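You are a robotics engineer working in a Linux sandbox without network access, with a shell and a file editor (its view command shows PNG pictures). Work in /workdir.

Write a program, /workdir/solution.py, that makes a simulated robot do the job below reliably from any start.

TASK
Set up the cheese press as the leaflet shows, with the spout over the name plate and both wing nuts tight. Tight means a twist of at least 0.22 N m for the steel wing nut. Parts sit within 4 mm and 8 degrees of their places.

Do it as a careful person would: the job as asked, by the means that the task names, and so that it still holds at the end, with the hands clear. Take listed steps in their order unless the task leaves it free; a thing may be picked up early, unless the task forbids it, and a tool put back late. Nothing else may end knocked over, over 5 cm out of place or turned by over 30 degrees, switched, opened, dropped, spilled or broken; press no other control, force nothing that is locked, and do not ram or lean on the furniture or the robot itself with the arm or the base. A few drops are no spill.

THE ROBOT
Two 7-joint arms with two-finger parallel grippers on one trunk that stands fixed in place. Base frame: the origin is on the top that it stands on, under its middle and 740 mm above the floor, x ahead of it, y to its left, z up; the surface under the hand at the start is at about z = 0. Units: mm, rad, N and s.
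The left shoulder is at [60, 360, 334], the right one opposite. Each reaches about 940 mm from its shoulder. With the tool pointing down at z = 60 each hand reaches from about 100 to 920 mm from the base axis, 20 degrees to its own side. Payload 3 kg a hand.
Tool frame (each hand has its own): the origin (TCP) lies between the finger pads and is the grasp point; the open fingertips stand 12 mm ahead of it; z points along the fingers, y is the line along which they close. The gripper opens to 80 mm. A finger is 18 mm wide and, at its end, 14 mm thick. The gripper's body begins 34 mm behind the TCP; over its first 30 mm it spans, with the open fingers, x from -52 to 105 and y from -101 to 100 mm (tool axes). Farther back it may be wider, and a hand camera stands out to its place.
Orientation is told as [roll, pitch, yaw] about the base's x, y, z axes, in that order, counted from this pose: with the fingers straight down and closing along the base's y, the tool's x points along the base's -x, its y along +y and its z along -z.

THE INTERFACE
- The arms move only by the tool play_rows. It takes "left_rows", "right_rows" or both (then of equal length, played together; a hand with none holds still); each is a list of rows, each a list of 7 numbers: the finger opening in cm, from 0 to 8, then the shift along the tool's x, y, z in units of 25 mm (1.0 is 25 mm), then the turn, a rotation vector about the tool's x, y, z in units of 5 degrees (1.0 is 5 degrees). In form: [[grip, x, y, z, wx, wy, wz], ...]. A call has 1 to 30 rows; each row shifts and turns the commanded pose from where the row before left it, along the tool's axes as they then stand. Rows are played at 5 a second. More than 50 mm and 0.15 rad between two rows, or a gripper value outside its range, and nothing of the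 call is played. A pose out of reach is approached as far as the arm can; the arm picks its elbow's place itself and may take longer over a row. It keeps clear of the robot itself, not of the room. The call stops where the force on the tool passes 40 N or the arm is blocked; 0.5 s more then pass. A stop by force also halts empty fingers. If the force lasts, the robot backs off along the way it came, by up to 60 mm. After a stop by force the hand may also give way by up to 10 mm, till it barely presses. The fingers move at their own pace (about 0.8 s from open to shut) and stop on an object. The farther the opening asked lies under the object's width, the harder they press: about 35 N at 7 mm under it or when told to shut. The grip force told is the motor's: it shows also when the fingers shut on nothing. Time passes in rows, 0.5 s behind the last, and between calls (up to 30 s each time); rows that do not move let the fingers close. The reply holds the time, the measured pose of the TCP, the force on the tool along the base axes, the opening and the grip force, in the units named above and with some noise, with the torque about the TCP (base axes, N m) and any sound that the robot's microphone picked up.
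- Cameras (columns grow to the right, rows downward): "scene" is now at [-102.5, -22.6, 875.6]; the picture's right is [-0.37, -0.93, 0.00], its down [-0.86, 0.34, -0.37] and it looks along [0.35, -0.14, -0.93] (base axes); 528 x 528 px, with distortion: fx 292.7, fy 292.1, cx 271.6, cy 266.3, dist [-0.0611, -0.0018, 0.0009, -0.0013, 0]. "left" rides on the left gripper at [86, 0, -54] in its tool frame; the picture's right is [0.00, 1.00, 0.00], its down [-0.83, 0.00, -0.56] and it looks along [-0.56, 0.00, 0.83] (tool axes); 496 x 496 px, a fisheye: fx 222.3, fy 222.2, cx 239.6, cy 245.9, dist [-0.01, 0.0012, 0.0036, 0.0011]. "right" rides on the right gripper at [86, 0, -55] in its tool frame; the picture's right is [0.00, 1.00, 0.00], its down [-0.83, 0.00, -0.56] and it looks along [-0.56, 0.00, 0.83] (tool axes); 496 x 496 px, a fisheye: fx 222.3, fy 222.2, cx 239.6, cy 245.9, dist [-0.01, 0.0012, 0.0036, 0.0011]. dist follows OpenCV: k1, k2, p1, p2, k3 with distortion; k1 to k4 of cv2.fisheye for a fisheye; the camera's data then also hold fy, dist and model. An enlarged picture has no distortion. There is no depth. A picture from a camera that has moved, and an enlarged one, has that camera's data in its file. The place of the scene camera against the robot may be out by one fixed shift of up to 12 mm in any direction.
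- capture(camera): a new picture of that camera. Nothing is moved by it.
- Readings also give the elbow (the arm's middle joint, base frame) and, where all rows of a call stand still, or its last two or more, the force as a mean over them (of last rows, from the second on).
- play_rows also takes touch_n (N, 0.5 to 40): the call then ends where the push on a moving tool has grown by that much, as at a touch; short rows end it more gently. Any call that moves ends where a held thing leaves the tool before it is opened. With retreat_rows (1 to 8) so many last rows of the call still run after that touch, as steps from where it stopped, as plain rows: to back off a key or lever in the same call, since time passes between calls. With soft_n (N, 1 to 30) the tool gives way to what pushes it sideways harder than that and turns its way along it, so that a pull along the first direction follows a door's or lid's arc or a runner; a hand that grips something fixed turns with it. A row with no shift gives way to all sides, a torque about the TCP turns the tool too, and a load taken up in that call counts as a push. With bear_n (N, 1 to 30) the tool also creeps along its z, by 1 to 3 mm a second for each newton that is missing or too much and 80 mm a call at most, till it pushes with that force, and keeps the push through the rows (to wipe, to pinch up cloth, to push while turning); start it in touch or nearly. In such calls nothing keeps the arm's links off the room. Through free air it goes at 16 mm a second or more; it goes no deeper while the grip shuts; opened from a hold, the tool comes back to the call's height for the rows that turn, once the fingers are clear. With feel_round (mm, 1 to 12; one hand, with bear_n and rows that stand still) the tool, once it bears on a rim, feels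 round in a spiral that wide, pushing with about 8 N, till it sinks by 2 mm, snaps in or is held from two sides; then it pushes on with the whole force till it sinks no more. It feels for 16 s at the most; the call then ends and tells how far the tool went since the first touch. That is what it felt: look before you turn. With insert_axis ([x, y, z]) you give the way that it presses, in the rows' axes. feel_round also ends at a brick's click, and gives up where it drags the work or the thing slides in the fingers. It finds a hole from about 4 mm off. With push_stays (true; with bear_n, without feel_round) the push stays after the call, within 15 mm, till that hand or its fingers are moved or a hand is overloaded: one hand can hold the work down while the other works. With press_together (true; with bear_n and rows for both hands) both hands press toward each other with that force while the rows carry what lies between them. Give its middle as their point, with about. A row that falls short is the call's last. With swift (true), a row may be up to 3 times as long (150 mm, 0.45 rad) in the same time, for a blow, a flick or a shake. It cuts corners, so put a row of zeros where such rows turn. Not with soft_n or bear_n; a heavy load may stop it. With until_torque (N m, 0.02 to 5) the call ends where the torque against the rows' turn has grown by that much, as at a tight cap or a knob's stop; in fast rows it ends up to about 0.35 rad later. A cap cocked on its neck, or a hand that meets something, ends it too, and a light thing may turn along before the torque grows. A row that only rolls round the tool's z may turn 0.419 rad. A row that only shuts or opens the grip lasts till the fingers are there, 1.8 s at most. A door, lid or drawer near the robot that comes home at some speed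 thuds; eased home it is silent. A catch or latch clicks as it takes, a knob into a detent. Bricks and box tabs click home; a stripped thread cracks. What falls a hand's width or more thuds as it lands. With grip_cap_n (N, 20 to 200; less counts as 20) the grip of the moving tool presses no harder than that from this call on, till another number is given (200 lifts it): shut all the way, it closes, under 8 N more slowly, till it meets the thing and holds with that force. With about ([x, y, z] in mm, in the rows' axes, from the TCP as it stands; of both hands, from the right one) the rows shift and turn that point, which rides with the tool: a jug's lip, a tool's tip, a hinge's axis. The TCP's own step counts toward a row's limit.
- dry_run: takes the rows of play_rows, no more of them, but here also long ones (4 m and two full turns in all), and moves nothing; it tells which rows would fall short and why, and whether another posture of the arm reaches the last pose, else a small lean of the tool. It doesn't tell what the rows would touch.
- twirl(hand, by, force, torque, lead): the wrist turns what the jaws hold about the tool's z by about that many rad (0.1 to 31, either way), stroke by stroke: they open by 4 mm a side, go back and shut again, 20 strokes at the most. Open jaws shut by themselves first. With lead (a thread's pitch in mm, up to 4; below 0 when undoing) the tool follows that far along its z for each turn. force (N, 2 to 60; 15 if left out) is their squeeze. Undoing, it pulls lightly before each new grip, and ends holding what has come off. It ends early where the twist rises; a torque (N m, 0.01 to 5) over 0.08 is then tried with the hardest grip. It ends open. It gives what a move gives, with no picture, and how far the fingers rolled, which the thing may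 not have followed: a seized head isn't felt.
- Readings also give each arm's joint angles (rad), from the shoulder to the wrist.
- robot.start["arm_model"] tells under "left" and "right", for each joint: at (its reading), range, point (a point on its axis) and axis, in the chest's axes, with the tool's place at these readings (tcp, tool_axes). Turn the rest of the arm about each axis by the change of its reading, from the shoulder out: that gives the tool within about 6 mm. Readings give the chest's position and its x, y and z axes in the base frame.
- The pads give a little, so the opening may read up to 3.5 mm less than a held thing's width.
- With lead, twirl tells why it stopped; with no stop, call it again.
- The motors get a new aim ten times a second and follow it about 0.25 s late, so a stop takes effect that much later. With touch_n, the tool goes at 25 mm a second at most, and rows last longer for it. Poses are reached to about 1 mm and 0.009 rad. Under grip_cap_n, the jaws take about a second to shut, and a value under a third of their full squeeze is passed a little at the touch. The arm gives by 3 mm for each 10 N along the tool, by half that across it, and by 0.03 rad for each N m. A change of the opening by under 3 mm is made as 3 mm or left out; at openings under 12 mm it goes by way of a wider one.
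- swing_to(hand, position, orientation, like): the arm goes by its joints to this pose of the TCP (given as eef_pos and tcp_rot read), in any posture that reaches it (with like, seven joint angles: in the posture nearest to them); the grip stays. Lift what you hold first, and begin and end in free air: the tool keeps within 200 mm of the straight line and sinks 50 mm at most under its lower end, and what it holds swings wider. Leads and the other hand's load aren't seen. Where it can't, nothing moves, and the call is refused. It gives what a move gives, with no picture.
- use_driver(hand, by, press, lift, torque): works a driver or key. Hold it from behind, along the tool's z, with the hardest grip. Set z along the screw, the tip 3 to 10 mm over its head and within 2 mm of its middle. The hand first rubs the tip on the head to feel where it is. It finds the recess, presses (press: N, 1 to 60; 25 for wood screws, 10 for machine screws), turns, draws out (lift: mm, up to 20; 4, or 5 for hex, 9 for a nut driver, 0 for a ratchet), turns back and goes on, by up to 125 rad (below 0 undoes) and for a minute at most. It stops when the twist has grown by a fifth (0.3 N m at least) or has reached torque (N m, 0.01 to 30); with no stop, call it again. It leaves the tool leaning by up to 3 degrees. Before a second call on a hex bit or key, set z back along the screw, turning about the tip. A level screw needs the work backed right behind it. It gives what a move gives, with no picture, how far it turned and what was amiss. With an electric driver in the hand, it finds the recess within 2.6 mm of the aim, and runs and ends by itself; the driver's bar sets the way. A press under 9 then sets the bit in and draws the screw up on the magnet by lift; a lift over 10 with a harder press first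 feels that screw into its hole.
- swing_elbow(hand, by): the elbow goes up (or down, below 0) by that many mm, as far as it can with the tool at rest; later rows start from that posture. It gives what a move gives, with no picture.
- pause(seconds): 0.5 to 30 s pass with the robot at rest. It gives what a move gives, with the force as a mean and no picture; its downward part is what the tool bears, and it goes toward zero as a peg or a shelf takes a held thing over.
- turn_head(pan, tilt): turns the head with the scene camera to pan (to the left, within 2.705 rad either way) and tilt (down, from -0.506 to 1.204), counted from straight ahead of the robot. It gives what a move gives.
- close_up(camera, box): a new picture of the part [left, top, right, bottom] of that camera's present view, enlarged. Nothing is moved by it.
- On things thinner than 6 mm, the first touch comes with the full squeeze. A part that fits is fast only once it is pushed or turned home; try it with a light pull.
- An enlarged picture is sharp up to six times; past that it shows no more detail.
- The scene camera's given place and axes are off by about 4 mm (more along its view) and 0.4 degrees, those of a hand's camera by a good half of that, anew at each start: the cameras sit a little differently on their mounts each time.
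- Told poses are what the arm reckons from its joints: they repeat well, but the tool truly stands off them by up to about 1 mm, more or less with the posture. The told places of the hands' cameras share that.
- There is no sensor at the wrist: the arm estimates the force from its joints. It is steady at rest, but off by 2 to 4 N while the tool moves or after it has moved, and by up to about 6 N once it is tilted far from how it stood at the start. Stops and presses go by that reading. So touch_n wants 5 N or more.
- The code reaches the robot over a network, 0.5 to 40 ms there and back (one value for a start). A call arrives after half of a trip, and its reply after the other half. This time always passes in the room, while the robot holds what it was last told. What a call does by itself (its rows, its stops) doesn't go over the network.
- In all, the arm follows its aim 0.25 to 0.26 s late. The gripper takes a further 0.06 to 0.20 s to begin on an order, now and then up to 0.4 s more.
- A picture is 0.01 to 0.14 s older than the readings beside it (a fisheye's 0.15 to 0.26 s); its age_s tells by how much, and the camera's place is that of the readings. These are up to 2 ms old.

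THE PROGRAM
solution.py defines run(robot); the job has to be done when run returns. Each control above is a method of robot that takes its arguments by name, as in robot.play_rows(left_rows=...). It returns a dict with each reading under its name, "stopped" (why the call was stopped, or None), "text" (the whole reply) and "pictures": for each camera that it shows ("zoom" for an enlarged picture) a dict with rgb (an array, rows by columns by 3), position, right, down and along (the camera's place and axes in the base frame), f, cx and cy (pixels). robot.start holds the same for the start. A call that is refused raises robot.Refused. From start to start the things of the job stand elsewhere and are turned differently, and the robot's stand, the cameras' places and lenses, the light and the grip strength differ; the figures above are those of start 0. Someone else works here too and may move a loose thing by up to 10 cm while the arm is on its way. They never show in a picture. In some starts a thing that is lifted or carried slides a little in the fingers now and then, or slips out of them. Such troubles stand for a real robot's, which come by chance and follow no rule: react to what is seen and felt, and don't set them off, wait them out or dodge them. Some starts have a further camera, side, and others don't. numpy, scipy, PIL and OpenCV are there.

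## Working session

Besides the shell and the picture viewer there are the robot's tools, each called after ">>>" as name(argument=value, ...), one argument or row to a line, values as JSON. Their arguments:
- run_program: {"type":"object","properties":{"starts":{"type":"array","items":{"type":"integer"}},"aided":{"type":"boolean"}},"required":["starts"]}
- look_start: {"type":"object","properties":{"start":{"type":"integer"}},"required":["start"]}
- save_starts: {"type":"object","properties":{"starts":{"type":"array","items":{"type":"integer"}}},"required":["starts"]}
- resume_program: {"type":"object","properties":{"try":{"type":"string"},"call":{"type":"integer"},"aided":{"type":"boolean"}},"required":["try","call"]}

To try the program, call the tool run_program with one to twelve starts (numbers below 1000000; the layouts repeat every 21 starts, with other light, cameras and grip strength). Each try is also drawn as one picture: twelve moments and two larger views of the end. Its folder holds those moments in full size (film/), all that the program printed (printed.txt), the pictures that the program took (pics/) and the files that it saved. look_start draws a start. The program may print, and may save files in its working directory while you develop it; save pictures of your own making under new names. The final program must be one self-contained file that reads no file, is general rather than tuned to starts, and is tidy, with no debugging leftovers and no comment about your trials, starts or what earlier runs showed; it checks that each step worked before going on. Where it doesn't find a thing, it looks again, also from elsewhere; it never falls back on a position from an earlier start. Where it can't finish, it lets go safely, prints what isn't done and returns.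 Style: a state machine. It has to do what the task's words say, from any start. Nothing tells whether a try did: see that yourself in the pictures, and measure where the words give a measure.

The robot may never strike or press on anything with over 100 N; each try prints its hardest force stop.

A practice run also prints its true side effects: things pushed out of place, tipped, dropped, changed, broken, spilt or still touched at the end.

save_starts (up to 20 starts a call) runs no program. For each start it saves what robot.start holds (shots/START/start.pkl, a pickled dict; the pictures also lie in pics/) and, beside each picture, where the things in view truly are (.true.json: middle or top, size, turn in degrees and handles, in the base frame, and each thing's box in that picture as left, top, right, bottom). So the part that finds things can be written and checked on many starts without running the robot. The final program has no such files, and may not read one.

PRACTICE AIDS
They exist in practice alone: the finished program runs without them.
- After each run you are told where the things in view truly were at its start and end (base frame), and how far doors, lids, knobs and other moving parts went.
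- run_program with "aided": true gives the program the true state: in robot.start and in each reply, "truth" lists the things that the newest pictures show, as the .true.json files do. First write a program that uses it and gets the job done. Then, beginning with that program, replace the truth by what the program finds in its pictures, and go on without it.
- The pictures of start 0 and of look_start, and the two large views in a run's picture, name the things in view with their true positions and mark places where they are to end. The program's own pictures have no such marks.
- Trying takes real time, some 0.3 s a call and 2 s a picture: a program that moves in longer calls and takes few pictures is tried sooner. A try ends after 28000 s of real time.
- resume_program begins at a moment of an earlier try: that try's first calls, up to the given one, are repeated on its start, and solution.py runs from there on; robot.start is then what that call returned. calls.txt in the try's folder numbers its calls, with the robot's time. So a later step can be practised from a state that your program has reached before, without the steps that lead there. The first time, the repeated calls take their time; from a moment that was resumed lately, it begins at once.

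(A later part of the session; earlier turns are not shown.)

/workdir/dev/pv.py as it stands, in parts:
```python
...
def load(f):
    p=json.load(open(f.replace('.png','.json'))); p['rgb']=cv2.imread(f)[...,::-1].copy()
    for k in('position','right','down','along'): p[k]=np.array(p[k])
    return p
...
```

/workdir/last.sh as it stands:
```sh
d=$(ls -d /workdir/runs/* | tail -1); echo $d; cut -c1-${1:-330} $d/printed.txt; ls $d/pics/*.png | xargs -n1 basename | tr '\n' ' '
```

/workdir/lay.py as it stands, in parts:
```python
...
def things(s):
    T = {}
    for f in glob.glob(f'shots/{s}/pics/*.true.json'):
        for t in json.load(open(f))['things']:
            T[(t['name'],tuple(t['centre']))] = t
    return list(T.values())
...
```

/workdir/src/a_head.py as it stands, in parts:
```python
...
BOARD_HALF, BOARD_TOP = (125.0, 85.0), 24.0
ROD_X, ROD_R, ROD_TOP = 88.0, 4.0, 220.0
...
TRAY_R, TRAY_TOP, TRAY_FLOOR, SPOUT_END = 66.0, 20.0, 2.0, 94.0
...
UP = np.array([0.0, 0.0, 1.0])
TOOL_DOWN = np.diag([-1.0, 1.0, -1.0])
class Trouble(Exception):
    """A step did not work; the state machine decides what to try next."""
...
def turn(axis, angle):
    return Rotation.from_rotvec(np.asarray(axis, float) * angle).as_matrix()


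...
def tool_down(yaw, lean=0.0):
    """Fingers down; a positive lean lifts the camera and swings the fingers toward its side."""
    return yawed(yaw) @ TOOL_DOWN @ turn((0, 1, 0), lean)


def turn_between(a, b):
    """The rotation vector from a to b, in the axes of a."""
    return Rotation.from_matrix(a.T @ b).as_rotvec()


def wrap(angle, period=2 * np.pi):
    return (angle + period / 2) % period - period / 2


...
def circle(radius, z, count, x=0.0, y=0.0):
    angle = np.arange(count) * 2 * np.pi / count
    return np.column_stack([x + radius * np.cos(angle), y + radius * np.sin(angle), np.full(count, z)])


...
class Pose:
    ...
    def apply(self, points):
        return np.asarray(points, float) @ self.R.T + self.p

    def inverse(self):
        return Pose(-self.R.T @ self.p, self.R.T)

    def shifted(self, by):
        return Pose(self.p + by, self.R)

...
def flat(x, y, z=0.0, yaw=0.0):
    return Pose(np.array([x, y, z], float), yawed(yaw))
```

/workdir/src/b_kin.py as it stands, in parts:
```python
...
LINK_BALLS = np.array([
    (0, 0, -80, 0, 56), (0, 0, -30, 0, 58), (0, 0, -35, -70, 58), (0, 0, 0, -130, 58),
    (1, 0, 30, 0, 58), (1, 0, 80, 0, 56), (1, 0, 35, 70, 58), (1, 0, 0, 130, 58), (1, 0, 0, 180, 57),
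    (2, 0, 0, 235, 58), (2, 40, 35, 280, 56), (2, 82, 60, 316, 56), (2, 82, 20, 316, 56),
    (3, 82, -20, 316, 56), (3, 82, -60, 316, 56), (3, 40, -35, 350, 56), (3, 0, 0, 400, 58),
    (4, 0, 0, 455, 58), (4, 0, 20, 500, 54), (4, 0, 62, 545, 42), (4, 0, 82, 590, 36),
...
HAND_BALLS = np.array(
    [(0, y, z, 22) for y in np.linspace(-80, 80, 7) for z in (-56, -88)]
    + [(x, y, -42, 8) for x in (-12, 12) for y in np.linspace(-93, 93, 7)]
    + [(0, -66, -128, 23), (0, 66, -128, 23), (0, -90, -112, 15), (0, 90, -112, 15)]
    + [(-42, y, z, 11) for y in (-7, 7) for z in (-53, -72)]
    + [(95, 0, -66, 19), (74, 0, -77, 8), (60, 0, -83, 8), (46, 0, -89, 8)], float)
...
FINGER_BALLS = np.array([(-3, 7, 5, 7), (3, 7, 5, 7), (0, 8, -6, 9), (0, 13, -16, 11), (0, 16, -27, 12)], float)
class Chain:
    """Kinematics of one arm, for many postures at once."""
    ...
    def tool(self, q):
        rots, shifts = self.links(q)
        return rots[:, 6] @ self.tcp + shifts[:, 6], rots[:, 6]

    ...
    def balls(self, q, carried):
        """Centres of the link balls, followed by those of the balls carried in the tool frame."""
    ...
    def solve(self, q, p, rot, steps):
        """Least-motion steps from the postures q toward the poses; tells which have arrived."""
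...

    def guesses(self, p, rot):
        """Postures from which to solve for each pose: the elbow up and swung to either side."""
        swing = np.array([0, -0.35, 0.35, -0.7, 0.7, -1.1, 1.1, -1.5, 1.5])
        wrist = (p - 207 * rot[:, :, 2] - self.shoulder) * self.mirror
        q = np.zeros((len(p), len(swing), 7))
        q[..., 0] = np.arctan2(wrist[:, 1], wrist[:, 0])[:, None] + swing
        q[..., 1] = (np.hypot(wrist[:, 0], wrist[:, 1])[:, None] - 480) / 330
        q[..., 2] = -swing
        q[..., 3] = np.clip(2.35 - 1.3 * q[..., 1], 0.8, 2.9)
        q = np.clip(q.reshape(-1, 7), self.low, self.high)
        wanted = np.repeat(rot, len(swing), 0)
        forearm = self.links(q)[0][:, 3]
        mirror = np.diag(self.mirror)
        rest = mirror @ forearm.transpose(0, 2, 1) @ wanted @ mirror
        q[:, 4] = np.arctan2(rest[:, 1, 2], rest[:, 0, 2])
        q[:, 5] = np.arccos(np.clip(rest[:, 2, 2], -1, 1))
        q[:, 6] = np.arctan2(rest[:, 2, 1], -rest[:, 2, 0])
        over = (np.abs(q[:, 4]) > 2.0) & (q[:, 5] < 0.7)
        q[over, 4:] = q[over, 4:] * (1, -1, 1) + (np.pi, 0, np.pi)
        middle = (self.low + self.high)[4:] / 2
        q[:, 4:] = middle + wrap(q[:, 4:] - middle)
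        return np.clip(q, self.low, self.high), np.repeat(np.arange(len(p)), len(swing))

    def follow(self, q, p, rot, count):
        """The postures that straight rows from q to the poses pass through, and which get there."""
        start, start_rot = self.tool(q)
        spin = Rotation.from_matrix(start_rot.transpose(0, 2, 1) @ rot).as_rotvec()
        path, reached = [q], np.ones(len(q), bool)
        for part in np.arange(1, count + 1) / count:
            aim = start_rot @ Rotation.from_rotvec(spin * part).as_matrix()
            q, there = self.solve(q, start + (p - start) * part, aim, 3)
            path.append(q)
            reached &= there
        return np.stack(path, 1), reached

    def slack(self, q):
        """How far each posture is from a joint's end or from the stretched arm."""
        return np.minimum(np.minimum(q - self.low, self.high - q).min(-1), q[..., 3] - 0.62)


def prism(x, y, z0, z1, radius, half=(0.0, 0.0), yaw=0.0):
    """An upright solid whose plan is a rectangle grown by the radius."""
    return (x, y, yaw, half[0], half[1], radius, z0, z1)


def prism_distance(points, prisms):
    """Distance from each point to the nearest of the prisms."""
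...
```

```bash
cd /workdir; cat > src/c_hand.py <<'EOF'
# ---------------------------------------------------------------------------------------------
# Talking to the robot
# ---------------------------------------------------------------------------------------------
class Link:
    """Calls the robot and keeps its newest readings."""

    def __init__(self, robot):
        self.robot = robot
        self.readings = robot.start

    def call(self, name, **arguments):
        try:
            reply = getattr(self.robot, name)(**arguments)
        except self.robot.Refused as refusal:
            raise Trouble(f"{name} was refused: {refusal}") from None
        if "left_eef_pos" in reply:
            self.readings = reply
        return reply


class Hand:
    """One arm with its gripper."""

    def __init__(self, link, side):
        self.link, self.side = link, side
        self.chain = Chain(side, link.readings["arm_model"][side]["range"])
        self.opening = 80.0
        self.load = np.zeros((0, 4))

    def read(self, name):
        return np.array(self.link.readings[f"{self.side}_{name}"], float)

    @property
    def pose(self):
        return Pose(self.read("eef_pos"), Rotation.from_euler("xyz", self.read("tcp_rot")).as_matrix() @ TOOL_DOWN)

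    @property
    def q(self):
        return self.read("joint angles")

    @property
    def gap(self):
        return float(self.read("finger_gap"))

    def row(self, shift=(0, 0, 0), spin=(0, 0, 0)):
        return [self.opening / 10, *(float(s) / 25 for s in shift), *(float(np.degrees(s)) / 5 for s in spin)]

    def play(self, rows, **options):
        for first in range(0, len(rows), 30):
            reply = self.link.call("play_rows", **{f"{self.side}_rows": rows[first:first + 30]}, **options)
            if reply["stopped"]:
                break
        return reply

    def rows_to(self, goal, step, swivel=0.13):
        """Rows along the straight way to the goal, shorter at both ends."""
        start = self.pose
        shift, spin = goal.p - start.p, turn_between(start.R, goal.R)
        count = int(np.ceil(max(np.linalg.norm(shift) / step, np.linalg.norm(spin) / swivel, 1)))
        parts = np.array([0.5] + [1.0] * (count - 1) + [0.5]) / count if count > 1 and step > 6 else [1 / count] * count
        rows, rot = [], start.R
        for part in parts:
            rows.append(self.row(rot.T @ shift * part, spin * part))
            rot = rot @ turn(spin, part)
        return rows

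    def move(self, goal, step=30.0):
        """Goes straight to the goal through free air."""
        reply = self.play(self.rows_to(goal, step))
        if reply["stopped"]:
            raise Trouble(f"the {self.side} arm was stopped: {reply['stopped']}")
        if np.linalg.norm(self.pose.p - goal.p) > 6:
            raise Trouble(f"the {self.side} arm fell short of its aim")

    def settle(self, goal, within=0.35, step=30.0):
        """Goes to the goal and takes out what is left over."""
        self.move(goal, step)
        for _ in range(3):
            if np.linalg.norm(self.pose.p - goal.p) < within and np.linalg.norm(turn_between(self.pose.R, goal.R)) < 0.006:
                break
            self.move(goal)

    def feel(self, goal, force=6.0, step=5.0):
        """Goes slowly toward the goal; tells whether something was touched on the way."""
        return bool(self.play(self.rows_to(goal, step), touch_n=force)["stopped"])

    def jaws(self, opening, **options):
        self.opening = float(np.clip(opening, 0, 80))
        self.play([self.row()], **options)
        return self.gap

    def swing(self, q):
        goal = self.chain.pose(q)
        angles = Rotation.from_matrix(goal.R @ TOOL_DOWN).as_euler("xyz")
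        reply = self.link.call("swing_to", hand=self.side, position=goal.p.tolist(), orientation=angles.tolist(),
                               like=q.tolist())
        if reply["stopped"]:
            raise Trouble(f"the {self.side} arm was stopped: {reply['stopped']}")


EOF
cat > src/d_plan.py <<'EOF'
# ---------------------------------------------------------------------------------------------
# Planning: postures and ways that keep clear of the room
# ---------------------------------------------------------------------------------------------
PARK = np.array([0.0, -0.35, 0.0, 1.45, 0.0, 2.04, 0.0])
LEAST_CLEARANCE = 3.0
ROBOT_SOLIDS = [prism(0, 0, 0, 1000, 38), prism(5, 0, 0, 140, 62), prism(-70, 0, 790, 1000, 100),
                prism(20, 360, 0, 140, 65, (50, 30)), prism(20, -360, 0, 140, 65, (50, 30)),
                prism(60, 360, 0, 200, 60), prism(60, -360, 0, 200, 60)]


@dataclass
class Reach:
    """A posture from which one of the asked ways can be played as straight rows."""
    cost: float
    index: int
    entry: np.ndarray
    key: np.ndarray
    clearance: float


class Planner:
    def __init__(self, hands):
        self.hands = hands
        self.solids = {}
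        self.random = np.random.default_rng(0)

    def other(self, hand):
        return next(h for h in self.hands if h is not hand)

    def clearance(self, hand, q, gap, load, touches=(), other=None):
        """The least room round the arm in each posture. Fingers and load may meet the things in touches."""
        fingers = np.vstack([FINGER_BALLS + (0, gap / 2, 0, 0)] * 2)
        fingers[len(FINGER_BALLS):, 1] *= -1
        carried = np.vstack([HAND_BALLS, fingers, load])
        centres = hand.chain.balls(q, carried)
        radii = np.r_[LINK_BALLS[:, 4], carried[:, 3]]
        links, body = len(LINK_BALLS), len(LINK_BALLS) + len(HAND_BALLS)
        joint = LINK_BALLS[:, 0]
        margin = np.r_[np.where(joint < 5, 12.0, 5.0), np.zeros(len(carried))]

        firm = [solid for name, solids in self.solids.items() if name not in touches for solid in solids]
        room = prism_distance(centres, firm)
        room[:, :body] = np.minimum(room[:, :body], prism_distance(
            centres[:, :body], [solid for name in touches for solid in self.solids.get(name, ())]))
        above = slice(0, body if "table" in touches else None)
        room[:, above] = np.minimum(room[:, above], centres[:, above, 2])

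        mate = self.other(hand)
        mate_hand = np.array([(0, -55, -75, 62), (0, 55, -75, 62), (80, 0, -70, 35), (0, 0, -15, 55)], float)
        mate_centres = mate.chain.balls((mate.q if other is None else other)[None], mate_hand)[0]
        mate_solids = [prism(*c[:2], c[2] - r, c[2] + r, r)
                       for c, r in zip(mate_centres, np.r_[LINK_BALLS[:, 4], mate_hand[:, 3]])]
        moving = slice(int((joint < 1).sum()), None)
        free = slice(int((joint < 2).sum()), None)
        room[:, moving] = np.minimum(room[:, moving], prism_distance(centres[:, moving], mate_solids) - 15)
        room[:, free] = np.minimum(room[:, free], prism_distance(centres[:, free], ROBOT_SOLIDS) - 6)
        least = (room - radii - margin).min(1)

        wrist, trunk, forearm = links - 8, int((joint < 2).sum()), int((joint < 5).sum())
        for far, near, bonus in ((slice(wrist, None), slice(0, trunk), -8), (slice(links, None), slice(trunk, forearm), 5)):
            a, b = centres[:, far].astype(np.float32), centres[:, near].astype(np.float32)
            square = (a * a).sum(2)[:, :, None] + (b * b).sum(2)[:, None] - 2 * a @ b.transpose(0, 2, 1)
            apart = np.sqrt(np.maximum(square, 0)) - radii[far, None] - radii[near]
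            least = np.minimum(least, apart.min((1, 2)) + bonus)
        return least

    def reaches(self, hand, ways, gap, load=np.zeros((0, 4)), touches=(), costs=None, other=None):
        """Ranks postures for the ways. Each way lists poses from its innermost one out to its entry."""
        chain = hand.chain
        p = np.array([[pose.p for pose in way] for way in ways])
        rot = np.array([[pose.R for pose in way] for way in ways])
        q, index = chain.guesses(p[:, 0], rot[:, 0])
        q, good = chain.solve(q, p[index, 0], rot[index, 0], 14)
        good &= chain.slack(q) > 0.04
        q, index = q[good], index[good]
        if len(q):
            good = self.clearance(hand, q, gap, load, touches, other) > LEAST_CLEARANCE
            q, index = q[good], index[good]
        path = q[:, None]
        for leg in range(1, p.shape[1]):
            if not len(path):
                break
            length = np.linalg.norm(p[:, leg] - p[:, leg - 1], axis=1).max() / 30
            angle = np.linalg.norm(turn_between(rot[0, leg - 1], rot[0, leg])) / 0.2
            more, good = chain.follow(path[:, -1], p[index, leg], rot[index, leg], int(max(length, angle)) + 1)
            good &= chain.slack(more).min(1) > 0.04
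            path, index = np.concatenate([path, more[:, 1:]], 1)[good], index[good]
        if not len(path):
            return []
        room = self.clearance(hand, path.reshape(-1, 7), gap, load, touches, other).reshape(len(path), -1).min(1)
        key, entry = path[:, 0], path[:, -1]
        cost = (np.maximum(0, 28 - room) ** 2 / 120 + 25 * np.maximum(0, 0.35 - chain.slack(path).min(1)) ** 2
                + 0.35 * key[:, 2] ** 2 + 0.2 * key[:, 4] ** 2 + 0.08 * np.abs(entry - hand.q).sum(1))
        if costs is not None:
            cost += np.asarray(costs)[index]
        return [Reach(cost[k], index[k], entry[k], key[k], room[k]) for k in np.argsort(cost) if room[k] > LEAST_CLEARANCE]

    def open_way(self, hand, postures, need):
        """Whether the joints can go straight from each posture to the next, the load kept level."""
        legs = [np.linspace(a, b, int(np.abs(b - a).max() / 0.035) + 2) for a, b in zip(postures, postures[1:])]
        q = np.vstack(legs)
        p, rot = hand.chain.tool(q)
        if len(hand.load) and rot[:, 2, 2].max() > rot[[0, -1], 2, 2].max() + 0.15:
            return False
        left = np.minimum(*(need[end] + 0.25 * np.linalg.norm(p - p[end], axis=1) for end in (0, -1)))
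        return (self.clearance(hand, q, hand.gap, hand.load) >= np.minimum(left, 22)).all()

    def route(self, hand, goal):
        """Postures that lead from the present one to the goal, or None."""
        chain, ends = hand.chain, np.array([hand.q, goal])
        need = np.minimum(self.clearance(hand, ends, hand.gap, hand.load) - 2, 22)
        if self.open_way(hand, ends, need):
            return list(ends)
        p, rot = chain.tool(ends)
        raised = []
        for height in (200, 290, 370, 460):
            tops = np.column_stack([p[:, :2], np.maximum(p[:, 2], height)])
            lifted = chain.follow(ends, tops, rot, 6)[0][:, -1]
            raised.append(lifted)
            for way in ([ends[0], lifted[0], goal], [ends[0], lifted[1], goal], [ends[0], *lifted, goal]):
                if self.open_way(hand, way, need):
                    return way
        for attempt in range(240):
            lifted = raised[attempt % len(raised)]
            via = lifted.mean(0) + self.random.normal(0, 0.2 + attempt / 400, 7) * (1, 0.7, 1, 0.7, 0.6, 0.4, 1)
            via = np.clip(via, chain.low + 0.1, chain.high - 0.1)
            if len(hand.load):
                via = chain.solve(via[None], chain.pose(via).p, tool_down(chain.pose(via).yaw + np.pi)[None], 6)[0][0]
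            if self.clearance(hand, via[None], hand.gap, hand.load)[0] > 22:
                if self.open_way(hand, [ends[0], lifted[0], via, lifted[1], goal], need):
                    return [ends[0], lifted[0], via, lifted[1], goal]
        return None

    def pieces(self, hand, a, b):
        """Cuts a leg so that the tool stays near the straight line in each piece."""
        p = hand.chain.tool(np.linspace(a, b, 13))[0]
        bow = np.linalg.norm(p - np.linspace(p[0], p[-1], 13), axis=1).max()
        if bow < 130 and min(p[0, 2], p[-1, 2]) - p[:, 2].min() < 30:
            return [b]
        return self.pieces(hand, a, (a + b) / 2) + self.pieces(hand, (a + b) / 2, b)

    def travel(self, hand, goal):
        way = self.route(hand, goal)
        if way is None:
            raise Trouble(f"no free way for the {hand.side} arm")
        for a, b in zip(way, way[1:]):
            if np.abs(a - b).max() > 0.01:
                for q in self.pieces(hand, a, b):
                    hand.swing(q)

    def enter(self, hand, reaches):
        """Takes the arm to the entry of the best reach that it can get to."""
        for reach in reaches[:5]:
            try:
                self.travel(hand, reach.entry)
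                return reach
            except Trouble as trouble:
                if "stopped" in str(trouble):
                    raise
        raise Trouble(f"the {hand.side} arm cannot get there")

    def park(self, hand):
        if np.abs(hand.q - PARK).max() > 0.1:
            self.travel(hand, PARK)


EOF
cat > dev/aid.py <<'EOF'
import time as _time
np.set_printoptions(precision=2,suppress=True,linewidth=200)
_call=Link.call
_N=[0]
def _logged(self,name,**kw):
    t=_time.time(); _N[0]+=1
    try: r=_call(self,name,**kw)
    except Trouble as e:
        print('  #%d'%_N[0],name,'REFUSED',e,kw if name=='swing_to' else ''); raise
    if 'truth' in r and r['truth']: self.truth=r['truth']
    h=kw.get('hand') or ('left' if 'left_rows' in kw else 'right' if 'right_rows' in kw else None)
    if h and h+'_eef_pos' in r:
        ex=[l for l in r['text'].split('\n') if not l.startswith(('left_','right_','chest','head','time','left joints','right joints'))]
        opt={k:v for k,v in kw.items() if k not in('left_rows','right_rows','hand','position','orientation','like')}
        print('  #%d %s %s t%.1f p%s r%s F%s T%s g%.1f/%.0f'%(_N[0],name[:5],h[0],r['time'],r[h+'_eef_pos'],r[h+'_tcp_rot'],r[h+'_wrist_force'],r[h+'_wrist_torque'],r[h+'_finger_gap'],r[h+'_grasp_force']),opt or '',ex or '', 'qerr %.2f'%np.abs(np.array(r[h+'_joint angles'])-kw['like']).max() if 'like' in kw else '')
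    return r
Link.call=_logged
def true_things(truth,name): return [t for t in truth if t['name']==name]
def true_solids(truth):
    S={}
    for i,t in enumerate(truth):
        x,y,_=t['centre']; a=np.radians(t['yaw']); sx,sy,sz=t['size']; z0,z1=t['foot_top_z']; n=t['name']
        F=flat(x,y,0,a)
        if n=='press base':
            S['board']=[prism(x,y,0,BOARD_TOP,0,BOARD_HALF,a)]
            S['rods']=[prism(*F.apply([s*ROD_X,0,0])[:2],0,ROD_TOP,ROD_R+1) for s in(-1,1)]
        elif n=='cheese press leaflet':
            S[n]=[prism(*F.apply([0,(v-96)/2+48,0])[:2],0,h,5,(210,(96-v)/2),a) for v,h in((-96,55),(-64,110),(-32,165),(0,215),(32,265))]
        elif n in('canning jar','curd hoop','follower disc','pusher block','press spring'):
            S[n+str(i)]=[prism(x,y,z0,z1,sx/2+1)]
        elif n=='steel wing nut': S[n+str(i)]=[prism(x,y,z0,z1,1,(21,11.5),a)]
        else: S[n+str(i)]=[prism(x,y,z0,z1,1,(sx/2,sy/2),a)]
    S['walls']=[prism(1275,0,0,2000,0,(500,2000)),prism(0,1640,0,2000,0,(2000,1000))]
    return S
def key_of(S,name,p):
    return min((k for k in S if k.startswith(name)),key=lambda k:np.hypot(S[k][0][0]-p[0],S[k][0][1]-p[1]))
def proj(pic,P):
    d=np.array(P,float)-pic['position']
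    x,y,z=d@pic['right'],d@pic['down'],d@pic['along']
    if pic.get('model')=='fisheye':
        r=np.hypot(x,y)+1e-9; th=np.arctan2(r,z); return pic['cx']+pic['f']*th*x/r, pic['cy']+pic['f']*th*y/r
    return pic['cx']+pic['f']*x/z, pic['cy']+pic['f']*y/z
def snap(link,cam,P=None,half=42,full=False):
    pic=link.call('capture',camera=cam)['pictures'][cam]
    if P is not None:
        u,v=proj(pic,P); link.call('close_up',camera=cam,box=[int(u-half),int(v-half),int(u+half),int(v+half)])
def setup(robot):
    link=Link(robot); link.truth=robot.start.get('truth')
    if 'arm_model' not in link.readings:
        link.readings=dict(link.readings,arm_model={h:{'range':[[-2.86234, 2.86234], [-1.72788, 1.72788], [-2.86234, 2.86234], [0.10472, 3.03687], [-2.86234, 2.86234], [-0.57596, 3.12414], [-3.64774, 2.07694]]} for h in('left','right')})
    L,R=Hand(link,'left'),Hand(link,'right')
    for h in(L,R): h.opening=0. if h.read('grasp_force')>5 else h.gap
    return link,L,R,Planner([L,R])
EOF
cat > dev/e3.py <<'EOF'
def run(robot):
    link,L,R,pl=setup(robot); T=robot.start['truth']; pl.solids=S=true_solids(T)
    print(L.chain.pose(PARK))
    pl.park(L); pl.park(R)
    for c in('scene','left','right'): snap(link,c)
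    b=true_things(T,'press base')[0]; B=flat(*b['centre'][:2],0,np.radians(b['yaw']))
    # tray
    t=true_things(T,'drip tray')[0]; P=flat(*t['centre'][:2],0,np.radians(t['yaw'])); P=P@flat(0,14)
    key=key_of(S,'drip tray',P.p)
    G=[Pose(np.array([65*np.cos(a),65*np.sin(a),19.]),tool_down(a+f)) for a in np.radians(np.r_[-65:246:15]) for f in(np.pi/2,-np.pi/2)]
    goal=B@flat(0,0,BOARD_TOP)
    t0=_time.time()
    picks=pl.reaches(L,[[P@g,(P@g).shifted(UP*100)] for g in G],16,touches=(key,'table'))
    puts=pl.reaches(L,[[goal@g,(goal@g).shifted(UP*230)] for g in G],16,touches=('board',))
    print(_time.time()-t0,len(picks),len(puts))
    bp={}; 
    for r in puts: bp.setdefault(r.index,r)
    r=min((r for r in picks if r.index in bp),key=lambda r:r.cost+bp[r.index].cost); g=G[r.index]; print(r,bp[r.index],g)
    L.jaws(16); pl.enter(L,[r]); snap(link,'left',P.p,100)
    L.settle((P@g).shifted(UP*20)); L.feel(P@g); L.jaws(0); snap(link,'left'); del S[key]
    L.move((P@g).shifted(UP*100),15); snap(link,'left',L.pose.p,100); print(link.truth and true_things(link.truth,'drip tray'))
    L.load=np.column_stack([g.inverse().apply(circle(50,10,8)),np.full(8,18)])
    pl.enter(L,[bp[r.index]]); snap(link,'left');print(true_things(link.truth,'drip tray'))
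    L.settle((goal@g).shifted(UP*20)); snap(link,'left',goal.p,100); snap(link,'scene',goal.p,44);print(true_things(link.truth,'drip tray'))
    L.feel((goal@g).shifted(UP*-6)); L.play([L.row()]*3); L.play([L.row()]*3); L.jaws(16); L.load=np.zeros((0,4)); L.move((goal@g).shifted(UP*230))
    snap(link,'left');print(true_things(link.truth,'drip tray'),goal)
    # hoop
    t=true_things(T,'curd hoop')[0]; P=flat(*t['centre'][:2]); key=key_of(S,'curd hoop',P.p)
    g=Pose(np.array([0,44.5,72.]),tool_down(0)); Y=np.arange(24)*np.pi/12
    W=[P@flat(0,0,0,a)@g for a in Y]
    r=pl.enter(L,pl.reaches(L,[[w,w.shifted(UP*100)] for w in W],16,touches=(key,))); w=W[r.index]; print(r)
    snap(link,'left',P.p+UP*50,100)
    L.settle(w.shifted(UP*20)); L.feel(w); L.jaws(0); snap(link,'left'); del S[key]
    L.move(w.shifted(UP*100),15); snap(link,'left',L.pose.p,100); print(true_things(link.truth,'curd hoop'))
    L.load=np.column_stack([g.inverse().apply(np.vstack([circle(30,15,6),circle(30,55,6)])),np.full(12,18)])
    goal=B@flat(0,0,BOARD_TOP+TRAY_FLOOR); W=[goal@flat(0,0,0,a)@g for a in Y]
    r=pl.enter(L,pl.reaches(L,[[w,w.shifted(UP*230)] for w in W],16,touches=('board',))); w=W[r.index]; print(r)
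    snap(link,'left'); print(true_things(link.truth,'curd hoop'))
    L.settle(w.shifted(UP*20)); snap(link,'left',goal.p+UP*30,100); snap(link,'scene',goal.p,44); print(true_things(link.truth,'curd hoop'))
    L.feel(w.shifted(UP*-6)); L.jaws(16); L.load=np.zeros((0,4)); L.move(w.shifted(UP*200)); snap(link,'left'); print(true_things(link.truth,'curd hoop'))
    pl.park(L); snap(link,'scene',goal.p,44)
EOF
cat > mk.sh <<'EOF'
cat src/a_head.py src/b_kin.py src/c_hand.py src/d_plan.py dev/aid.py dev/$1 > solution.py
EOF
sh mk.sh e3.py
```

```text
(no output)
```

>>> run_program(
  starts=[0],
  aided=true,
)

```text
start 0: the program crashed; ended at 5 s after 5 calls; force stops 0; side effects: none; picture: runs/006_start0/film.png
truly, at the start (base frame, mm): press base middle [311.0, -94.0, 110.0], turned -93.0 degrees; drip tray middle [141.0, 159.0, 10.0], turned -54.0 degrees; curd hoop middle [522.0, -27.0, 38.0], turned 119.0 degrees; follower disc middle [173.0, -608.0, 18.0], turned -178.0 degrees; pusher block middle [327.0, 158.0, 26.0], turned -165.0 degrees; press beam middle [407.0, -448.0, 11.0], turned 57.0 degrees; press spring middle [288.0, -387.0, 16.0], turned 48.0 degrees; press spring middle [215.0, -255.0, 16.0], turned 158.0 degrees; steel wing nut middle [142.0, -194.0, 9.0], turned -22.0 degrees; steel wing nut middle [261.0, -504.0, 9.0], turned 119.0 degrees; cheese press leaflet middle [653.0, -365.0, 133.0], turned -91.0 degrees; canning jar middle [690.0, 280.0, 84.0], turned -76.0 degrees; canning jar middle [620.0, -730.0, 63.0], turned -104.0 degrees; canning jar middle [680.0, 400.0, 63.0], turned -90.0 degrees
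truly, at the end (base frame, mm): press base middle [311.0, -94.0, 110.0], turned -93.0 degrees; drip tray middle [141.0, 159.0, 10.0], turned -54.0 degrees; curd hoop middle [522.0, -27.0, 38.0], turned 119.0 degrees; follower disc middle [173.0, -608.0, 18.0], turned -178.0 degrees; pusher block middle [327.0, 158.0, 26.0], turned -165.0 degrees; press beam middle [407.0, -448.0, 11.0], turned 57.0 degrees; press spring middle [288.0, -387.0, 16.0], turned 48.0 degrees; press spring middle [215.0, -255.0, 16.0], turned 158.0 degrees; steel wing nut middle [142.0, -194.0, 9.0], turned -22.0 degrees; steel wing nut middle [261.0, -504.0, 9.0], turned 119.0 degrees
Pose(p=array([422.27, 360.  , 699.98]), R=array([[-1.,  0.,  0.],
       [ 0.,  1.,  0.],
       [-0.,  0., -1.]]))
  #1 swing l t2.1 p[422.4, 360.5, 700.1] r[0.0, 0.0, -0.001] F[0.7, 0.1, -0.2] T[0.07, 0.12, -0.14] g80.0/0   qerr 0.00
  #2 swing r t4.6 p[421.8, -360.0, 700.3] r[-0.002, -0.002, 0.0] F[-0.8, 0.5, 2.5] T[-0.07, -0.16, -0.01] g80.0/0   qerr 0.01
0.17876291275024414 0 16
Traceback (most recent call last):
  File "solution.py", line 586, in run
    r=min((r for r in picks if r.index in bp),key=lambda r:r.cost+bp[r.index].cost); g=G[r.index]; print(r,bp[r.index],g)
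ValueError: min() iterable argument is empty
```

```bash
cd /workdir; sh last.sh 260
```

```text
/workdir/runs/006_start0
Pose(p=array([422.27, 360.  , 699.98]), R=array([[-1.,  0.,  0.],
       [ 0.,  1.,  0.],
       [-0.,  0., -1.]]))
  #1 swing l t2.1 p[422.4, 360.5, 700.1] r[0.0, 0.0, -0.001] F[0.7, 0.1, -0.2] T[0.07, 0.12, -0.14] g80.0/0   qerr 0.00
  #2 swing r t4.6 p[421.8, -360.0, 700.3] r[-0.002, -0.002, 0.0] F[-0.8, 0.5, 2.5] T[-0.07, -0.16, -0.01] g80.0/0   qerr 0.01
0.17876291275024414 0 16
Traceback (most recent call last):
  File "solution.py", line 586, in run
    r=min((r for r in picks if r.index in bp),key=lambda r:r.cost+bp[r.index].cost); g=G[r.index]; print(r,bp[r.index],g)
ValueError: min() iterable argument is empty
000_left.png 000_right.png 000_scene.png 003_scene.png 004_left.png 005_right.png 
```

```bash
cd /workdir; cat > dev/feas.py <<'EOF'
import pickle,sys,json,glob
exec(''.join(open(f'/workdir/src/{n}.py').read() for n in('a_head','b_kin','c_hand','d_plan'))+open('/workdir/dev/aid.py').read())
sys.path.insert(0,'/workdir'); from lay import things
class FR:
    def __init__(s,st): s.start=st
def mock(s):
    st=pickle.load(open(f'/workdir/shots/{s}/start.pkl','rb'))
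    for h in('left','right'): st[h+'_joint angles']=PARK.tolist()
    link,L,R,pl=setup(FR(st)); T=things(s); pl.solids=true_solids(T)
    b=true_things(T,'press base')[0]; B=flat(*b['centre'][:2],0,np.radians(b['yaw']))
    hp=st['head pan, tilt']; lf=true_things(T,'canning jar')
    shift={-730:0,-530:200,-330:400}
    ys=[j['centre'][1]+730 for j in lf if j['centre'][0]==620]+[j['centre'][1]-280 for j in lf if j['centre'][0]==690]
    pl.solids['walls']=[prism(1275,0,0,2000,0,(500,2000)),prism(0,1650+(ys[0] if ys else 400),0,2000,0,(2000,1000))]
    return L,R,pl,T,B
Y=np.arange(12)*np.pi/6
def best(rs):
    d={}
    for r in rs: d.setdefault(r.index,r)
    return d
def combo(pl,hands,G,picks,puts,gap,key,touch,hover,pen):
    out=[]
    for h in hands:
        W=[(i,P@g) for i,g in enumerate(G) for P in picks]; V=[(i,P@g) for i,g in enumerate(G) for P in puts]
        a=pl.reaches(h,[[w,w.shifted(UP*90)] for i,w in W],gap,touches=(key,'table')); b=pl.reaches(h,[[w,w.shifted(UP*hover)] for i,w in V],gap,touches=touch)
        A={};Bb={}
        for r in a: A.setdefault(W[r.index][0],r)
        for r in b: Bb.setdefault(V[r.index][0],r)
        c=[(A[i].cost+Bb[i].cost+pen[i],i) for i in A if i in Bb]
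        if c:
            cc,i=min(c); out.append('%s %4.1f(%2d,%2d|%.1f)'%(h.side[0],cc,A[i].clearance,Bb[i].clearance,pen[i]))
        else: out.append('%s ---%s%s         '%(h.side[0],'P' if A else '-','D' if Bb else '-'))
    return ' '.join(out)
if __name__=='__main__':
  for s in range(20):
    L,R,pl,T,B=mock(s); S=pl.solids; H=(L,R); line=[]
    leans=(0,.3,-.3,.55); pen=[0,1,1.1,2.5]
    def one(name,G,pen,sym,z,gap,touch,hover,off=0,at=(0,)):
        for t,x in zip(true_things(T,name),at):
            P=flat(*t['centre'][:2],0,np.radians(t['yaw']))@flat(0,off); key=key_of(S,name,P.p)
            picks=[P@flat(0,0,0,a) for a in (sym if name!='press beam' else [0])]; puts=[B@flat(x,0,z,a) for a in sym]
            line.append(name.split()[-1][:4]+' '+combo(pl,H,G,picks,puts,gap,key,touch,hover,pen)); del S[key]
    GG=[(Pose(np.array([65*np.cos(a),65*np.sin(a),19.]),tool_down(a+f,l)),p) for a in np.radians(np.r_[-65:246:15]) for f in(np.pi/2,-np.pi/2) for l,p in zip(leans,pen)]
    one('drip tray',[g for g,p in GG],[p for g,p in GG],[0],24,16,('board',),230,14)
    GG=[(Pose(np.array([0,44.5,72.]),tool_down(f,l)),p) for f in(0,np.pi) for l,p in zip(leans,pen)]
    one('curd hoop',[g for g,p in GG],[p for g,p in GG],np.arange(24)*np.pi/12,26,16,('board',),230)
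    one('follower disc',[Pose(UP*30,tool_down(0,l)) for l in leans],pen,np.arange(24)*np.pi/12,78,45,(),170)
    one('pusher block',[Pose(UP*42,tool_down(0,l)) for l in leans],pen,np.arange(24)*np.pi/12,93,70,(),150)
    one('press beam',[Pose(UP*17,tool_down(f,l)) for f in(0,np.pi) for l in(.3,.5)],[0,1,0,1],[0,np.pi],145,60,(),90)
    one('press spring',[Pose(UP*29,tool_down(0,l)) for l in leans],pen,Y,167,40,('rods',),80,at=(88,-88))
    print(s,'\n  '+'\n  '.join(' | '.join(line[i:i+4]) for i in (0,4)),flush=True)
EOF
time python3 dev/feas.py
```

```text
0 
  tray l 13.6(14, 4|2.5) r  5.6(11,10|0.0) | hoop l  0.5(28,29|0.0) r  1.1(25,21|0.0) | disc l ----D          r ---PD          | bloc l  2.2(24,35|0.0) r  1.3(24,35|0.0)
  beam l ----D          r  6.7(10,11|0.0) | spri l  4.8(22, 9|1.0) r  6.2(26,11|2.5) | spri l  6.5( 9,10|0.0) r ----D         
1 
  tray l  7.4(26, 8|1.0) r  5.0(17,13|1.1) | hoop l  1.0(30,29|0.0) r  0.6(31,29|0.0) | disc l ----D          r ----D          | bloc l ---PD          r  6.4( 8,16|1.1)
  beam l  4.3(20,11|0.0) r  5.3(22,11|0.0) | spri l  5.1(21, 9|1.0) r  8.7(19,11|2.5) | spri l  5.1(20, 9|1.0) r  6.5(24,11|2.5)
2 
  tray l  4.0(26,18|1.0) r  1.7(28,22|0.0) | hoop l  0.6(31,29|0.0) r  1.0(31,24|0.0) | disc l ----D          r  2.1(17,34|0.0) | bloc l  0.7(24,35|0.0) r  1.0(24,35|0.0)
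  beam l ----D          r  3.4(22,11|0.0) | spri l ----D          r ----D          | spri l ----D          r ----D         
3 
  tray l  6.6(16,18|0.0) r ---PD          | hoop l  1.6(27,18|0.0) r  0.5(31,29|0.0) | disc l  1.7(29,34|0.0) r  0.7(26,34|0.0) | bloc l  6.6( 7,16|1.0) r ----D         
  beam l  3.4(22,11|0.0) r  3.4(22,11|0.0) | spri l  8.3(16,11|2.5) r  6.6(12, 9|1.0) | spri l  7.2(25,11|2.5) r  5.7(25,11|2.5)
4 
  tray l  6.1(17,13|1.1) r  5.4(16, 9|0.0) | hoop l  2.7(25,19|1.1) r  7.6(18,18|2.5) | disc l ----D          r ---PD          | bloc l  0.9(24,35|0.0) r  3.9(18,16|1.0)
  beam l ----D          r ----D          | spri l ----D          r  4.1(31,10|0.0) | spri l ----D          r  5.4(26,11|2.5)
5 
  tray l ---P-          r ----D          | hoop l  2.1(31,18|0.0) r  0.6(31,26|0.0) | disc l  2.7(29,28|0.0) r  0.6(29,34|0.0) | bloc l  3.0(21,26|0.0) r ----D         
  beam l ----D          r ---PD          | spri l  5.2(24, 9|1.0) r  4.4(26, 9|1.0) | spri l  4.4(28, 9|1.0) r  4.0(26,10|0.0)
6 
  tray l  4.7(26,22|1.0) r ----D          | hoop l  0.6(31,26|0.0) r ---P-          | disc l ---PD          r ---P-          | bloc l  4.8( 5,35|0.0) r ---P-         
  beam l  4.3(17,11|0.0) r ---P-          | spri l  5.3(26,11|2.5) r ---P-          | spri l  9.3(12,11|2.5) r  6.1(26,11|2.5)
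7 
  tray l  3.0(32,11|0.0) r  3.6(15,15|0.0) | hoop l  3.5(16,26|0.0) r  4.1(25,16|1.1) | disc l  0.7(29,34|0.0) r  5.0(29,34|0.0) | bloc l  4.5(18,16|1.0) r  1.5(20,35|0.0)
  beam l ----D          r ----D          | spri l  9.7( 6,11|2.5) r ----D          | spri l  3.3(31,10|0.0) r  5.0(23, 9|1.0)
8 
  tray l ---PD          r  4.0(33,14|0.0) | hoop l  0.6(31,29|0.0) r  2.6(31,23|0.0) | disc l ----D          r ---PD          | bloc l  0.8(24,35|0.0) r  2.2(22,35|0.0)
  beam l ----D          r  3.8(22,11|0.0) | spri l  5.7(23,11|2.5) r ----D          | spri l  4.7(23, 9|1.0) r  7.5(26,11|2.5)
9 
  tray l  2.2(24,16|0.0) r  3.3(22,17|1.0) | hoop l  8.7( 4,18|2.5) r  3.0(25,18|0.0) | disc l ----D          r  2.6(29,34|0.0) | bloc l  3.5(18,16|1.0) r  5.9(18,16|1.0)
  beam l ----D          r  4.1(22,11|0.0) | spri l ----D          r  5.3(25, 9|1.0) | spri l ----D          r  5.7(26,11|2.5)
10 
  tray l  4.2(33,15|0.0) r  3.7(29, 9|0.0) | hoop l  1.1(26,29|0.0) r  5.7(18,18|2.5) | disc l ---PD          r ---PD          | bloc l  1.2(22,35|0.0) r  3.1(13,35|0.0)
  beam l ----D          r ----D          | spri l ----D          r  7.7(12, 9|1.1)
11 
  tray l 11.8( 6,16|0.0) r  3.4(20,27|0.0) | hoop l  1.7(31,18|0.0) r  3.0(25,19|1.1) | disc l -----          r ---PD          | bloc l  2.0(24,35|0.0) r  1.8(24,21|0.0)
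  beam l ----D          r ----D          | spri l  6.1(26, 9|1.1) r  7.9(26, 6|2.5) | spri l  4.3(28, 9|1.0) r  3.3(27,10|0.0)
12 
  tray l ---PD          r ----D          | hoop l  1.3(31,28|0.0) r  0.6(31,29|0.0) | disc l  2.2(29,33|0.0) r  1.4(29,34|0.0) | bloc l  3.5(18,16|1.0) r ----D         
  beam l  3.2(22,11|0.0) r  3.4(22,11|0.0) | spri l  8.5(18,11|2.5) r  5.7(26,11|2.5) | spri l  4.4(28, 9|1.0) r  5.7(26,11|2.5)
13 
  tray l  1.3(24,31|0.0) r  2.1(28,26|0.0) | hoop l  8.8( 4,18|2.5) r ----D          | disc l ---PD          r  5.8( 4,34|0.0) | bloc l  0.7(24,35|0.0) r  1.2(24,35|0.0)
  spri l ----D          r  8.0( 4,10|0.0)
14 
  tray l  7.9(26, 6|1.0) r ---PD          | hoop l  6.1(18,18|2.5) r  1.0(26,26|0.0) | disc l  2.3(21,34|0.0) r  1.6(22,34|0.0) | bloc l  2.1(24,34|0.0) r ----D         
  beam l  6.3( 9,11|0.0) r  6.4( 8,11|0.0) | spri l  4.8(22, 9|1.0) r  9.5(14,11|2.5) | spri l  4.5(28, 9|1.0) r  6.4(26,11|2.5)
15 
  tray l  6.9(26, 5|1.0) r ----D          | hoop l  1.1(31,28|0.0) r  0.6(31,28|0.0) | disc l  2.2(23,34|0.0) r  0.8(23,34|0.0) | bloc l  7.4(18,16|1.0) r  0.8(24,35|0.0)
  beam l  4.2(22,11|0.0) r  3.5(22,11|0.0) | spri l ----D          r ----D          | spri l ----D          r ----D         
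16 
  tray l  7.2(26,22|1.0) r ---PD          | hoop l  0.9(31,24|0.0) r  0.6(31,27|0.0) | disc l ---PD          r ---PD          | bloc l  2.6(24,35|0.0) r  3.7(18,16|1.1)
  beam l ----D          r ----D          | spri l  3.6(25,10|0.0) r  3.6(22,10|0.0) | spri l  4.8(28, 9|1.0) r  4.4(28, 9|1.0)
17 
  tray l  2.8(19,22|1.0) r ---PD          | hoop l  1.5(25,18|0.0) r  0.6(31,29|0.0) | disc l  1.0(29,34|0.0) r  4.7(24,34|0.0) | bloc l  7.6(12,16|1.0) r  3.5(18,16|1.0)
  beam l ----D          r ---PD          | spri l  3.3(31,10|0.0) r  4.3(28, 9|1.0) | spri l  7.7(26,11|2.5) r  3.6(25,10|0.0)
18 
  tray l 10.1( 8, 5|1.0) r ---PD          | hoop l  0.9(31,27|0.0) r  4.5(24,24|0.0) | disc l ----D          r ---P-          | bloc l  2.9(13,30|0.0) r  6.4(18,16|1.0)
  beam l  7.9( 7,11|0.0) r ---PD          | spri l ----D          r  4.4(28, 9|1.0) | spri l  9.8(12,11|2.5) r ----D         
19 
  tray l  3.1(33,31|0.0) r  1.0(33,27|0.0) | hoop l  1.4(31,18|0.0) r  1.3(31,29|0.0) | disc l ---PD          r ----D          | bloc l  3.5(18,16|1.0) r  3.2(24,31|0.0)
  beam l  3.9(22,11|0.0) r ----D          | spri l  3.4(31,10|0.0) r  5.4(26,11|2.5) | spri l ----D          r ----D         
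real	1m29.594s
user	1m25.026s
sys	0m2.623s
```

```bash
cd /workdir; python3 - <<'EOF'
s=open('src/b_kin.py').read()
a=s.index("    def guesses("); b=s.index("    def follow(")
s=s[:a]+'''    def guesses(self, p, rot):
        """Postures from which to solve for each pose, and the pose that each is meant for.

        The elbow is up or swung to either side; close to the shoulder the forearm is also rolled.
        """
        wrist = (p - 207 * rot[:, :, 2] - self.shoulder) * self.mirror
        radius = np.hypot(wrist[:, 0], wrist[:, 1])
        plain = [(swing, np.nan) for swing in (0, -0.4, 0.4, -0.8, 0.8, -1.25, 1.25, -1.7, 1.7)]
        rolled = [(swing, roll) for swing in (0, -0.5, 0.5) for roll in (-2.5, -1.8, -1.0, 1.0, 1.8, 2.5)]
        index, swing, roll = np.array([(k, *seed) for k in range(len(p))
                                       for seed in (plain + rolled if radius[k] < 400 else plain)]).T
        index, free = index.astype(int), np.isnan(roll)
        q = np.zeros((len(index), 7))
        q[:, 0] = np.arctan2(wrist[index, 1], wrist[index, 0]) + swing
        q[:, 0] -= np.where(free, 0, np.arctan2(88 * np.sin(roll), radius[index] - 88 * np.cos(roll)))
        q[:, 1] = np.where(free, (radius[index] - 480) / 330, 0.1)
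        q[:, 2] = -swing
        q[:, 3] = np.where(free, np.clip(2.35 - 1.3 * q[:, 1], 0.8, 2.9), 2.9)
        q = np.clip(q, self.low, self.high)
        mirror = np.diag(self.mirror)
        rest = mirror @ self.links(q)[0][:, 3].transpose(0, 2, 1) @ rot[index] @ mirror
        q[:, 4] = np.where(free, np.arctan2(rest[:, 1, 2], rest[:, 0, 2]), roll)
        q[:, 4] -= np.where(free & (np.abs(q[:, 4]) > 2.0) & (rest[:, 2, 2] > 0.75), np.pi * np.sign(q[:, 4]), 0)
        rest = Rotation.from_rotvec(-q[:, 4, None] * UP).as_matrix() @ rest
        q[:, 5] = np.arctan2(rest[:, 0, 2], rest[:, 2, 2])
        middle = (self.low[6] + self.high[6]) / 2
        q[:, 6] = middle + wrap(np.arctan2(rest[:, 1, 0], rest[:, 1, 1]) - middle)
        return np.clip(q, self.low, self.high), index

'''+s[b:]
open('src/b_kin.py','w').write(s)
s=open('dev/feas.py').read()
s=s.replace("for f in(0,np.pi) for l in(.3,.5)],[0,1,0,1]","for f in(0,np.pi) for l in(.3,.5,0,-.3)],[0,1,0,1]*2")
open('dev/feas.py','w').write(s)
EOF
time python3 dev/feas.py > /tmp/f.txt; python3 - <<'EOF'
import re
t=open('/tmp/f.txt').read()
for blk in re.split(r'\n(?=\d)',t):
    s=blk.split()[0]; out=[]
    for m in re.finditer(r'(tray|hoop|disc|bloc|beam|spri) l (.{15}) r (.{4,15})',blk):
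        v=[float(x[:4]) if not x.startswith('---') else 99 for x in(m[2],m[3])]
        if min(v)>6.5: out.append(m[0].strip())
    print(s,' ; '.join(out))
EOF
```

```text
0 
1 
2 
3 tray l  6.7(16,19|0.0) r ---PD ; bloc l  6.6( 7,16|1.0) r ----D ; spri l  8.3(16,11|2.5) r  6.6(12, 9|1.0)
4 
5 tray l 11.7(33, 6|0.0) r ----D
6 
7 spri l  9.7( 6,11|2.5) r  8.2(17, 9|1.1)
8 
9 
10 
11 
12 tray l  8.2(26,15|0.0) r ----D
13 hoop l  9.3( 3,18|2.5) r ----D
14 
15 tray l  7.0(26, 5|1.0) r ----D ; spri l  7.6(12, 9|1.1) r  7.4(12, 9|1.1)
16 
17 
18 tray l 11.0( 5, 5|1.0) r 15.0(13, 5|0.0) ; beam l  7.7( 8,11|0.0) r  9.1(13,11|0.0) ; spri l  9.8(11,11|2.5) r ---PD
19 
real	2m8.591s
user	2m2.511s
sys	0m5.574s
```

```bash
cd /workdir; cat > dev/exp.py <<'EOF'
Y=np.arange(24)*np.pi/12
def choose(pl,hands,G,picks,puts,gap,key,touch,hover,pen):
    out=[]
    for h in hands:
        W=[(i,P@g) for i,g in enumerate(G) for P in picks]; V=[(i,P@g) for i,g in enumerate(G) for P in puts]
        a=pl.reaches(h,[[w,w.shifted(UP*90)] for i,w in W],gap,touches=(key,'table'),other=PARK); b=pl.reaches(h,[[w,w.shifted(UP*hover)] for i,w in V],gap,touches=touch,other=PARK)
        A={};Bb={}
        for r in a: A.setdefault(W[r.index][0],r)
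        for r in b: Bb.setdefault(V[r.index][0],r)
        out+=[(A[i].cost+Bb[i].cost+pen[i],h,G[i],A[i],W[A[i].index][1],Bb[i],V[Bb[i].index][1]) for i in A if i in Bb]
    return min(out,key=lambda o:o[0])
def tt(link,name): return [(t['centre'],t['yaw'],t['tilt'],t['foot_top_z']) for t in true_things(link.truth,name)]
def transfer(link,pl,name,P,G,pen,picks,puts,gap,touch,hover,load,zoom,depth=6):
    S=pl.solids; key=key_of(S,name,P.p)
    c,h,g,ra,w,rb,v=choose(pl,pl.hands,G,picks,puts,gap,key,touch,hover,pen); print('==',name,h.side,c,g.p,ra.key,ra.clearance,rb.key,rb.clearance)
    pl.park(pl.other(h)); h.jaws(gap); pl.enter(h,[ra]); snap(link,h.side,P.p+UP*g.p[2],zoom)
    h.settle(w.shifted(UP*15)); h.feel(w); h.settle(w); h.jaws(0); del S[key]
    h.move(w.shifted(UP*90),15); snap(link,h.side,h.pose.p,zoom); print(tt(link,name),'expect',(h.pose@g.inverse()).p)
    h.load=np.column_stack([g.inverse().apply(load[:,:3]),load[:,3]])
    pl.enter(h,[rb]); h.settle(v.shifted(UP*min(hover,{'press beam':62,'press spring':60,'pusher block':28,'follower disc':30}.get(name,20))))
    snap(link,h.side,h.pose.p,zoom); print(tt(link,name),'expect',(h.pose@g.inverse()).p)
    h.feel(v.shifted(UP*-depth)); print('contact at',(h.pose@g.inverse()).p); h.play([h.row()]*3); h.play([h.row()]*3)
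    h.jaws(gap); h.load=np.zeros((0,4)); h.move(v.shifted(UP*hover)); snap(link,h.side); print(tt(link,name),'goal',(v@g.inverse()).p)
def balls(pts,r): return np.column_stack([pts,np.full(len(pts),r)])
EOF
cat > dev/e3.py <<'EOF'
def run(robot):
    link,L,R,pl=setup(robot); T=robot.start['truth']; pl.solids=S=true_solids(T)
    pl.park(L); pl.park(R)
    b=true_things(T,'press base')[0]; B=flat(*b['centre'][:2],0,np.radians(b['yaw']))
    def at(name,k=0,off=0):
        t=true_things(T,name)[k]; return flat(*t['centre'][:2],0,np.radians(t['yaw']))@flat(0,off)
    sym=lambda P:[P@flat(0,0,0,a) for a in Y]
    P=at('drip tray',0,14)
    G=[Pose(np.array([65*np.cos(a),65*np.sin(a),19.]),tool_down(a+f)) for a in np.radians(np.r_[-65:246:15]) for f in(np.pi/2,-np.pi/2)]
    transfer(link,pl,'drip tray',P,G,[0]*len(G),[P],[B@flat(0,0,24)],16,('board',),230,balls(circle(50,10,8),18),100)
    P=at('curd hoop')
    transfer(link,pl,'curd hoop',P,[Pose(np.array([0,44.5,70.]),tool_down(f)) for f in(0,np.pi)],[0,0],sym(P),sym(B@flat(0,0,26)),16,('board',),230,balls(np.vstack([circle(30,15,6),circle(30,55,6)]),18),100)
    P=at('follower disc')
    transfer(link,pl,'follower disc',P,[Pose(UP*30,tool_down(0,l)) for l in(0,.3)],[0,1],sym(P),sym(B@flat(0,0,78)),45,(),170,balls(circle(30,10,6),14),90,10)
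    P=at('pusher block')
    transfer(link,pl,'pusher block',P,[Pose(UP*42,tool_down(0,l)) for l in(0,.3)],[0,1],sym(P),sym(B@flat(0,0,93)),70,(),150,balls(np.array([[0,0,18.]]),25),70,10)
    P=at('press beam')
    transfer(link,pl,'press beam',P,[Pose(UP*17,tool_down(f,.3)) for f in(0,np.pi)],[0,0],[P],[B@flat(0,0,145,a) for a in(0,np.pi)],60,(),100,balls(np.array([[x,0,11.] for x in range(-96,97,24)]),19),120,10)
    for k,x in((0,-88),(1,88)):
        P=at('press spring',k)
        transfer(link,pl,'press spring',P,[Pose(UP*29,tool_down(0,l)) for l in(0,.3)],[0,1],sym(P),sym(B@flat(x,0,167)),40,('rods',),85,balls(np.array([[0,0,9.]]),11),50,10)
    pl.park(L); pl.park(R); snap(link,'scene',B.p+UP*100,50)
EOF
sed -i 's#dev/aid.py#dev/aid.py dev/exp.py#' mk.sh; sh mk.sh e3.py
```

```text
(no output)
```

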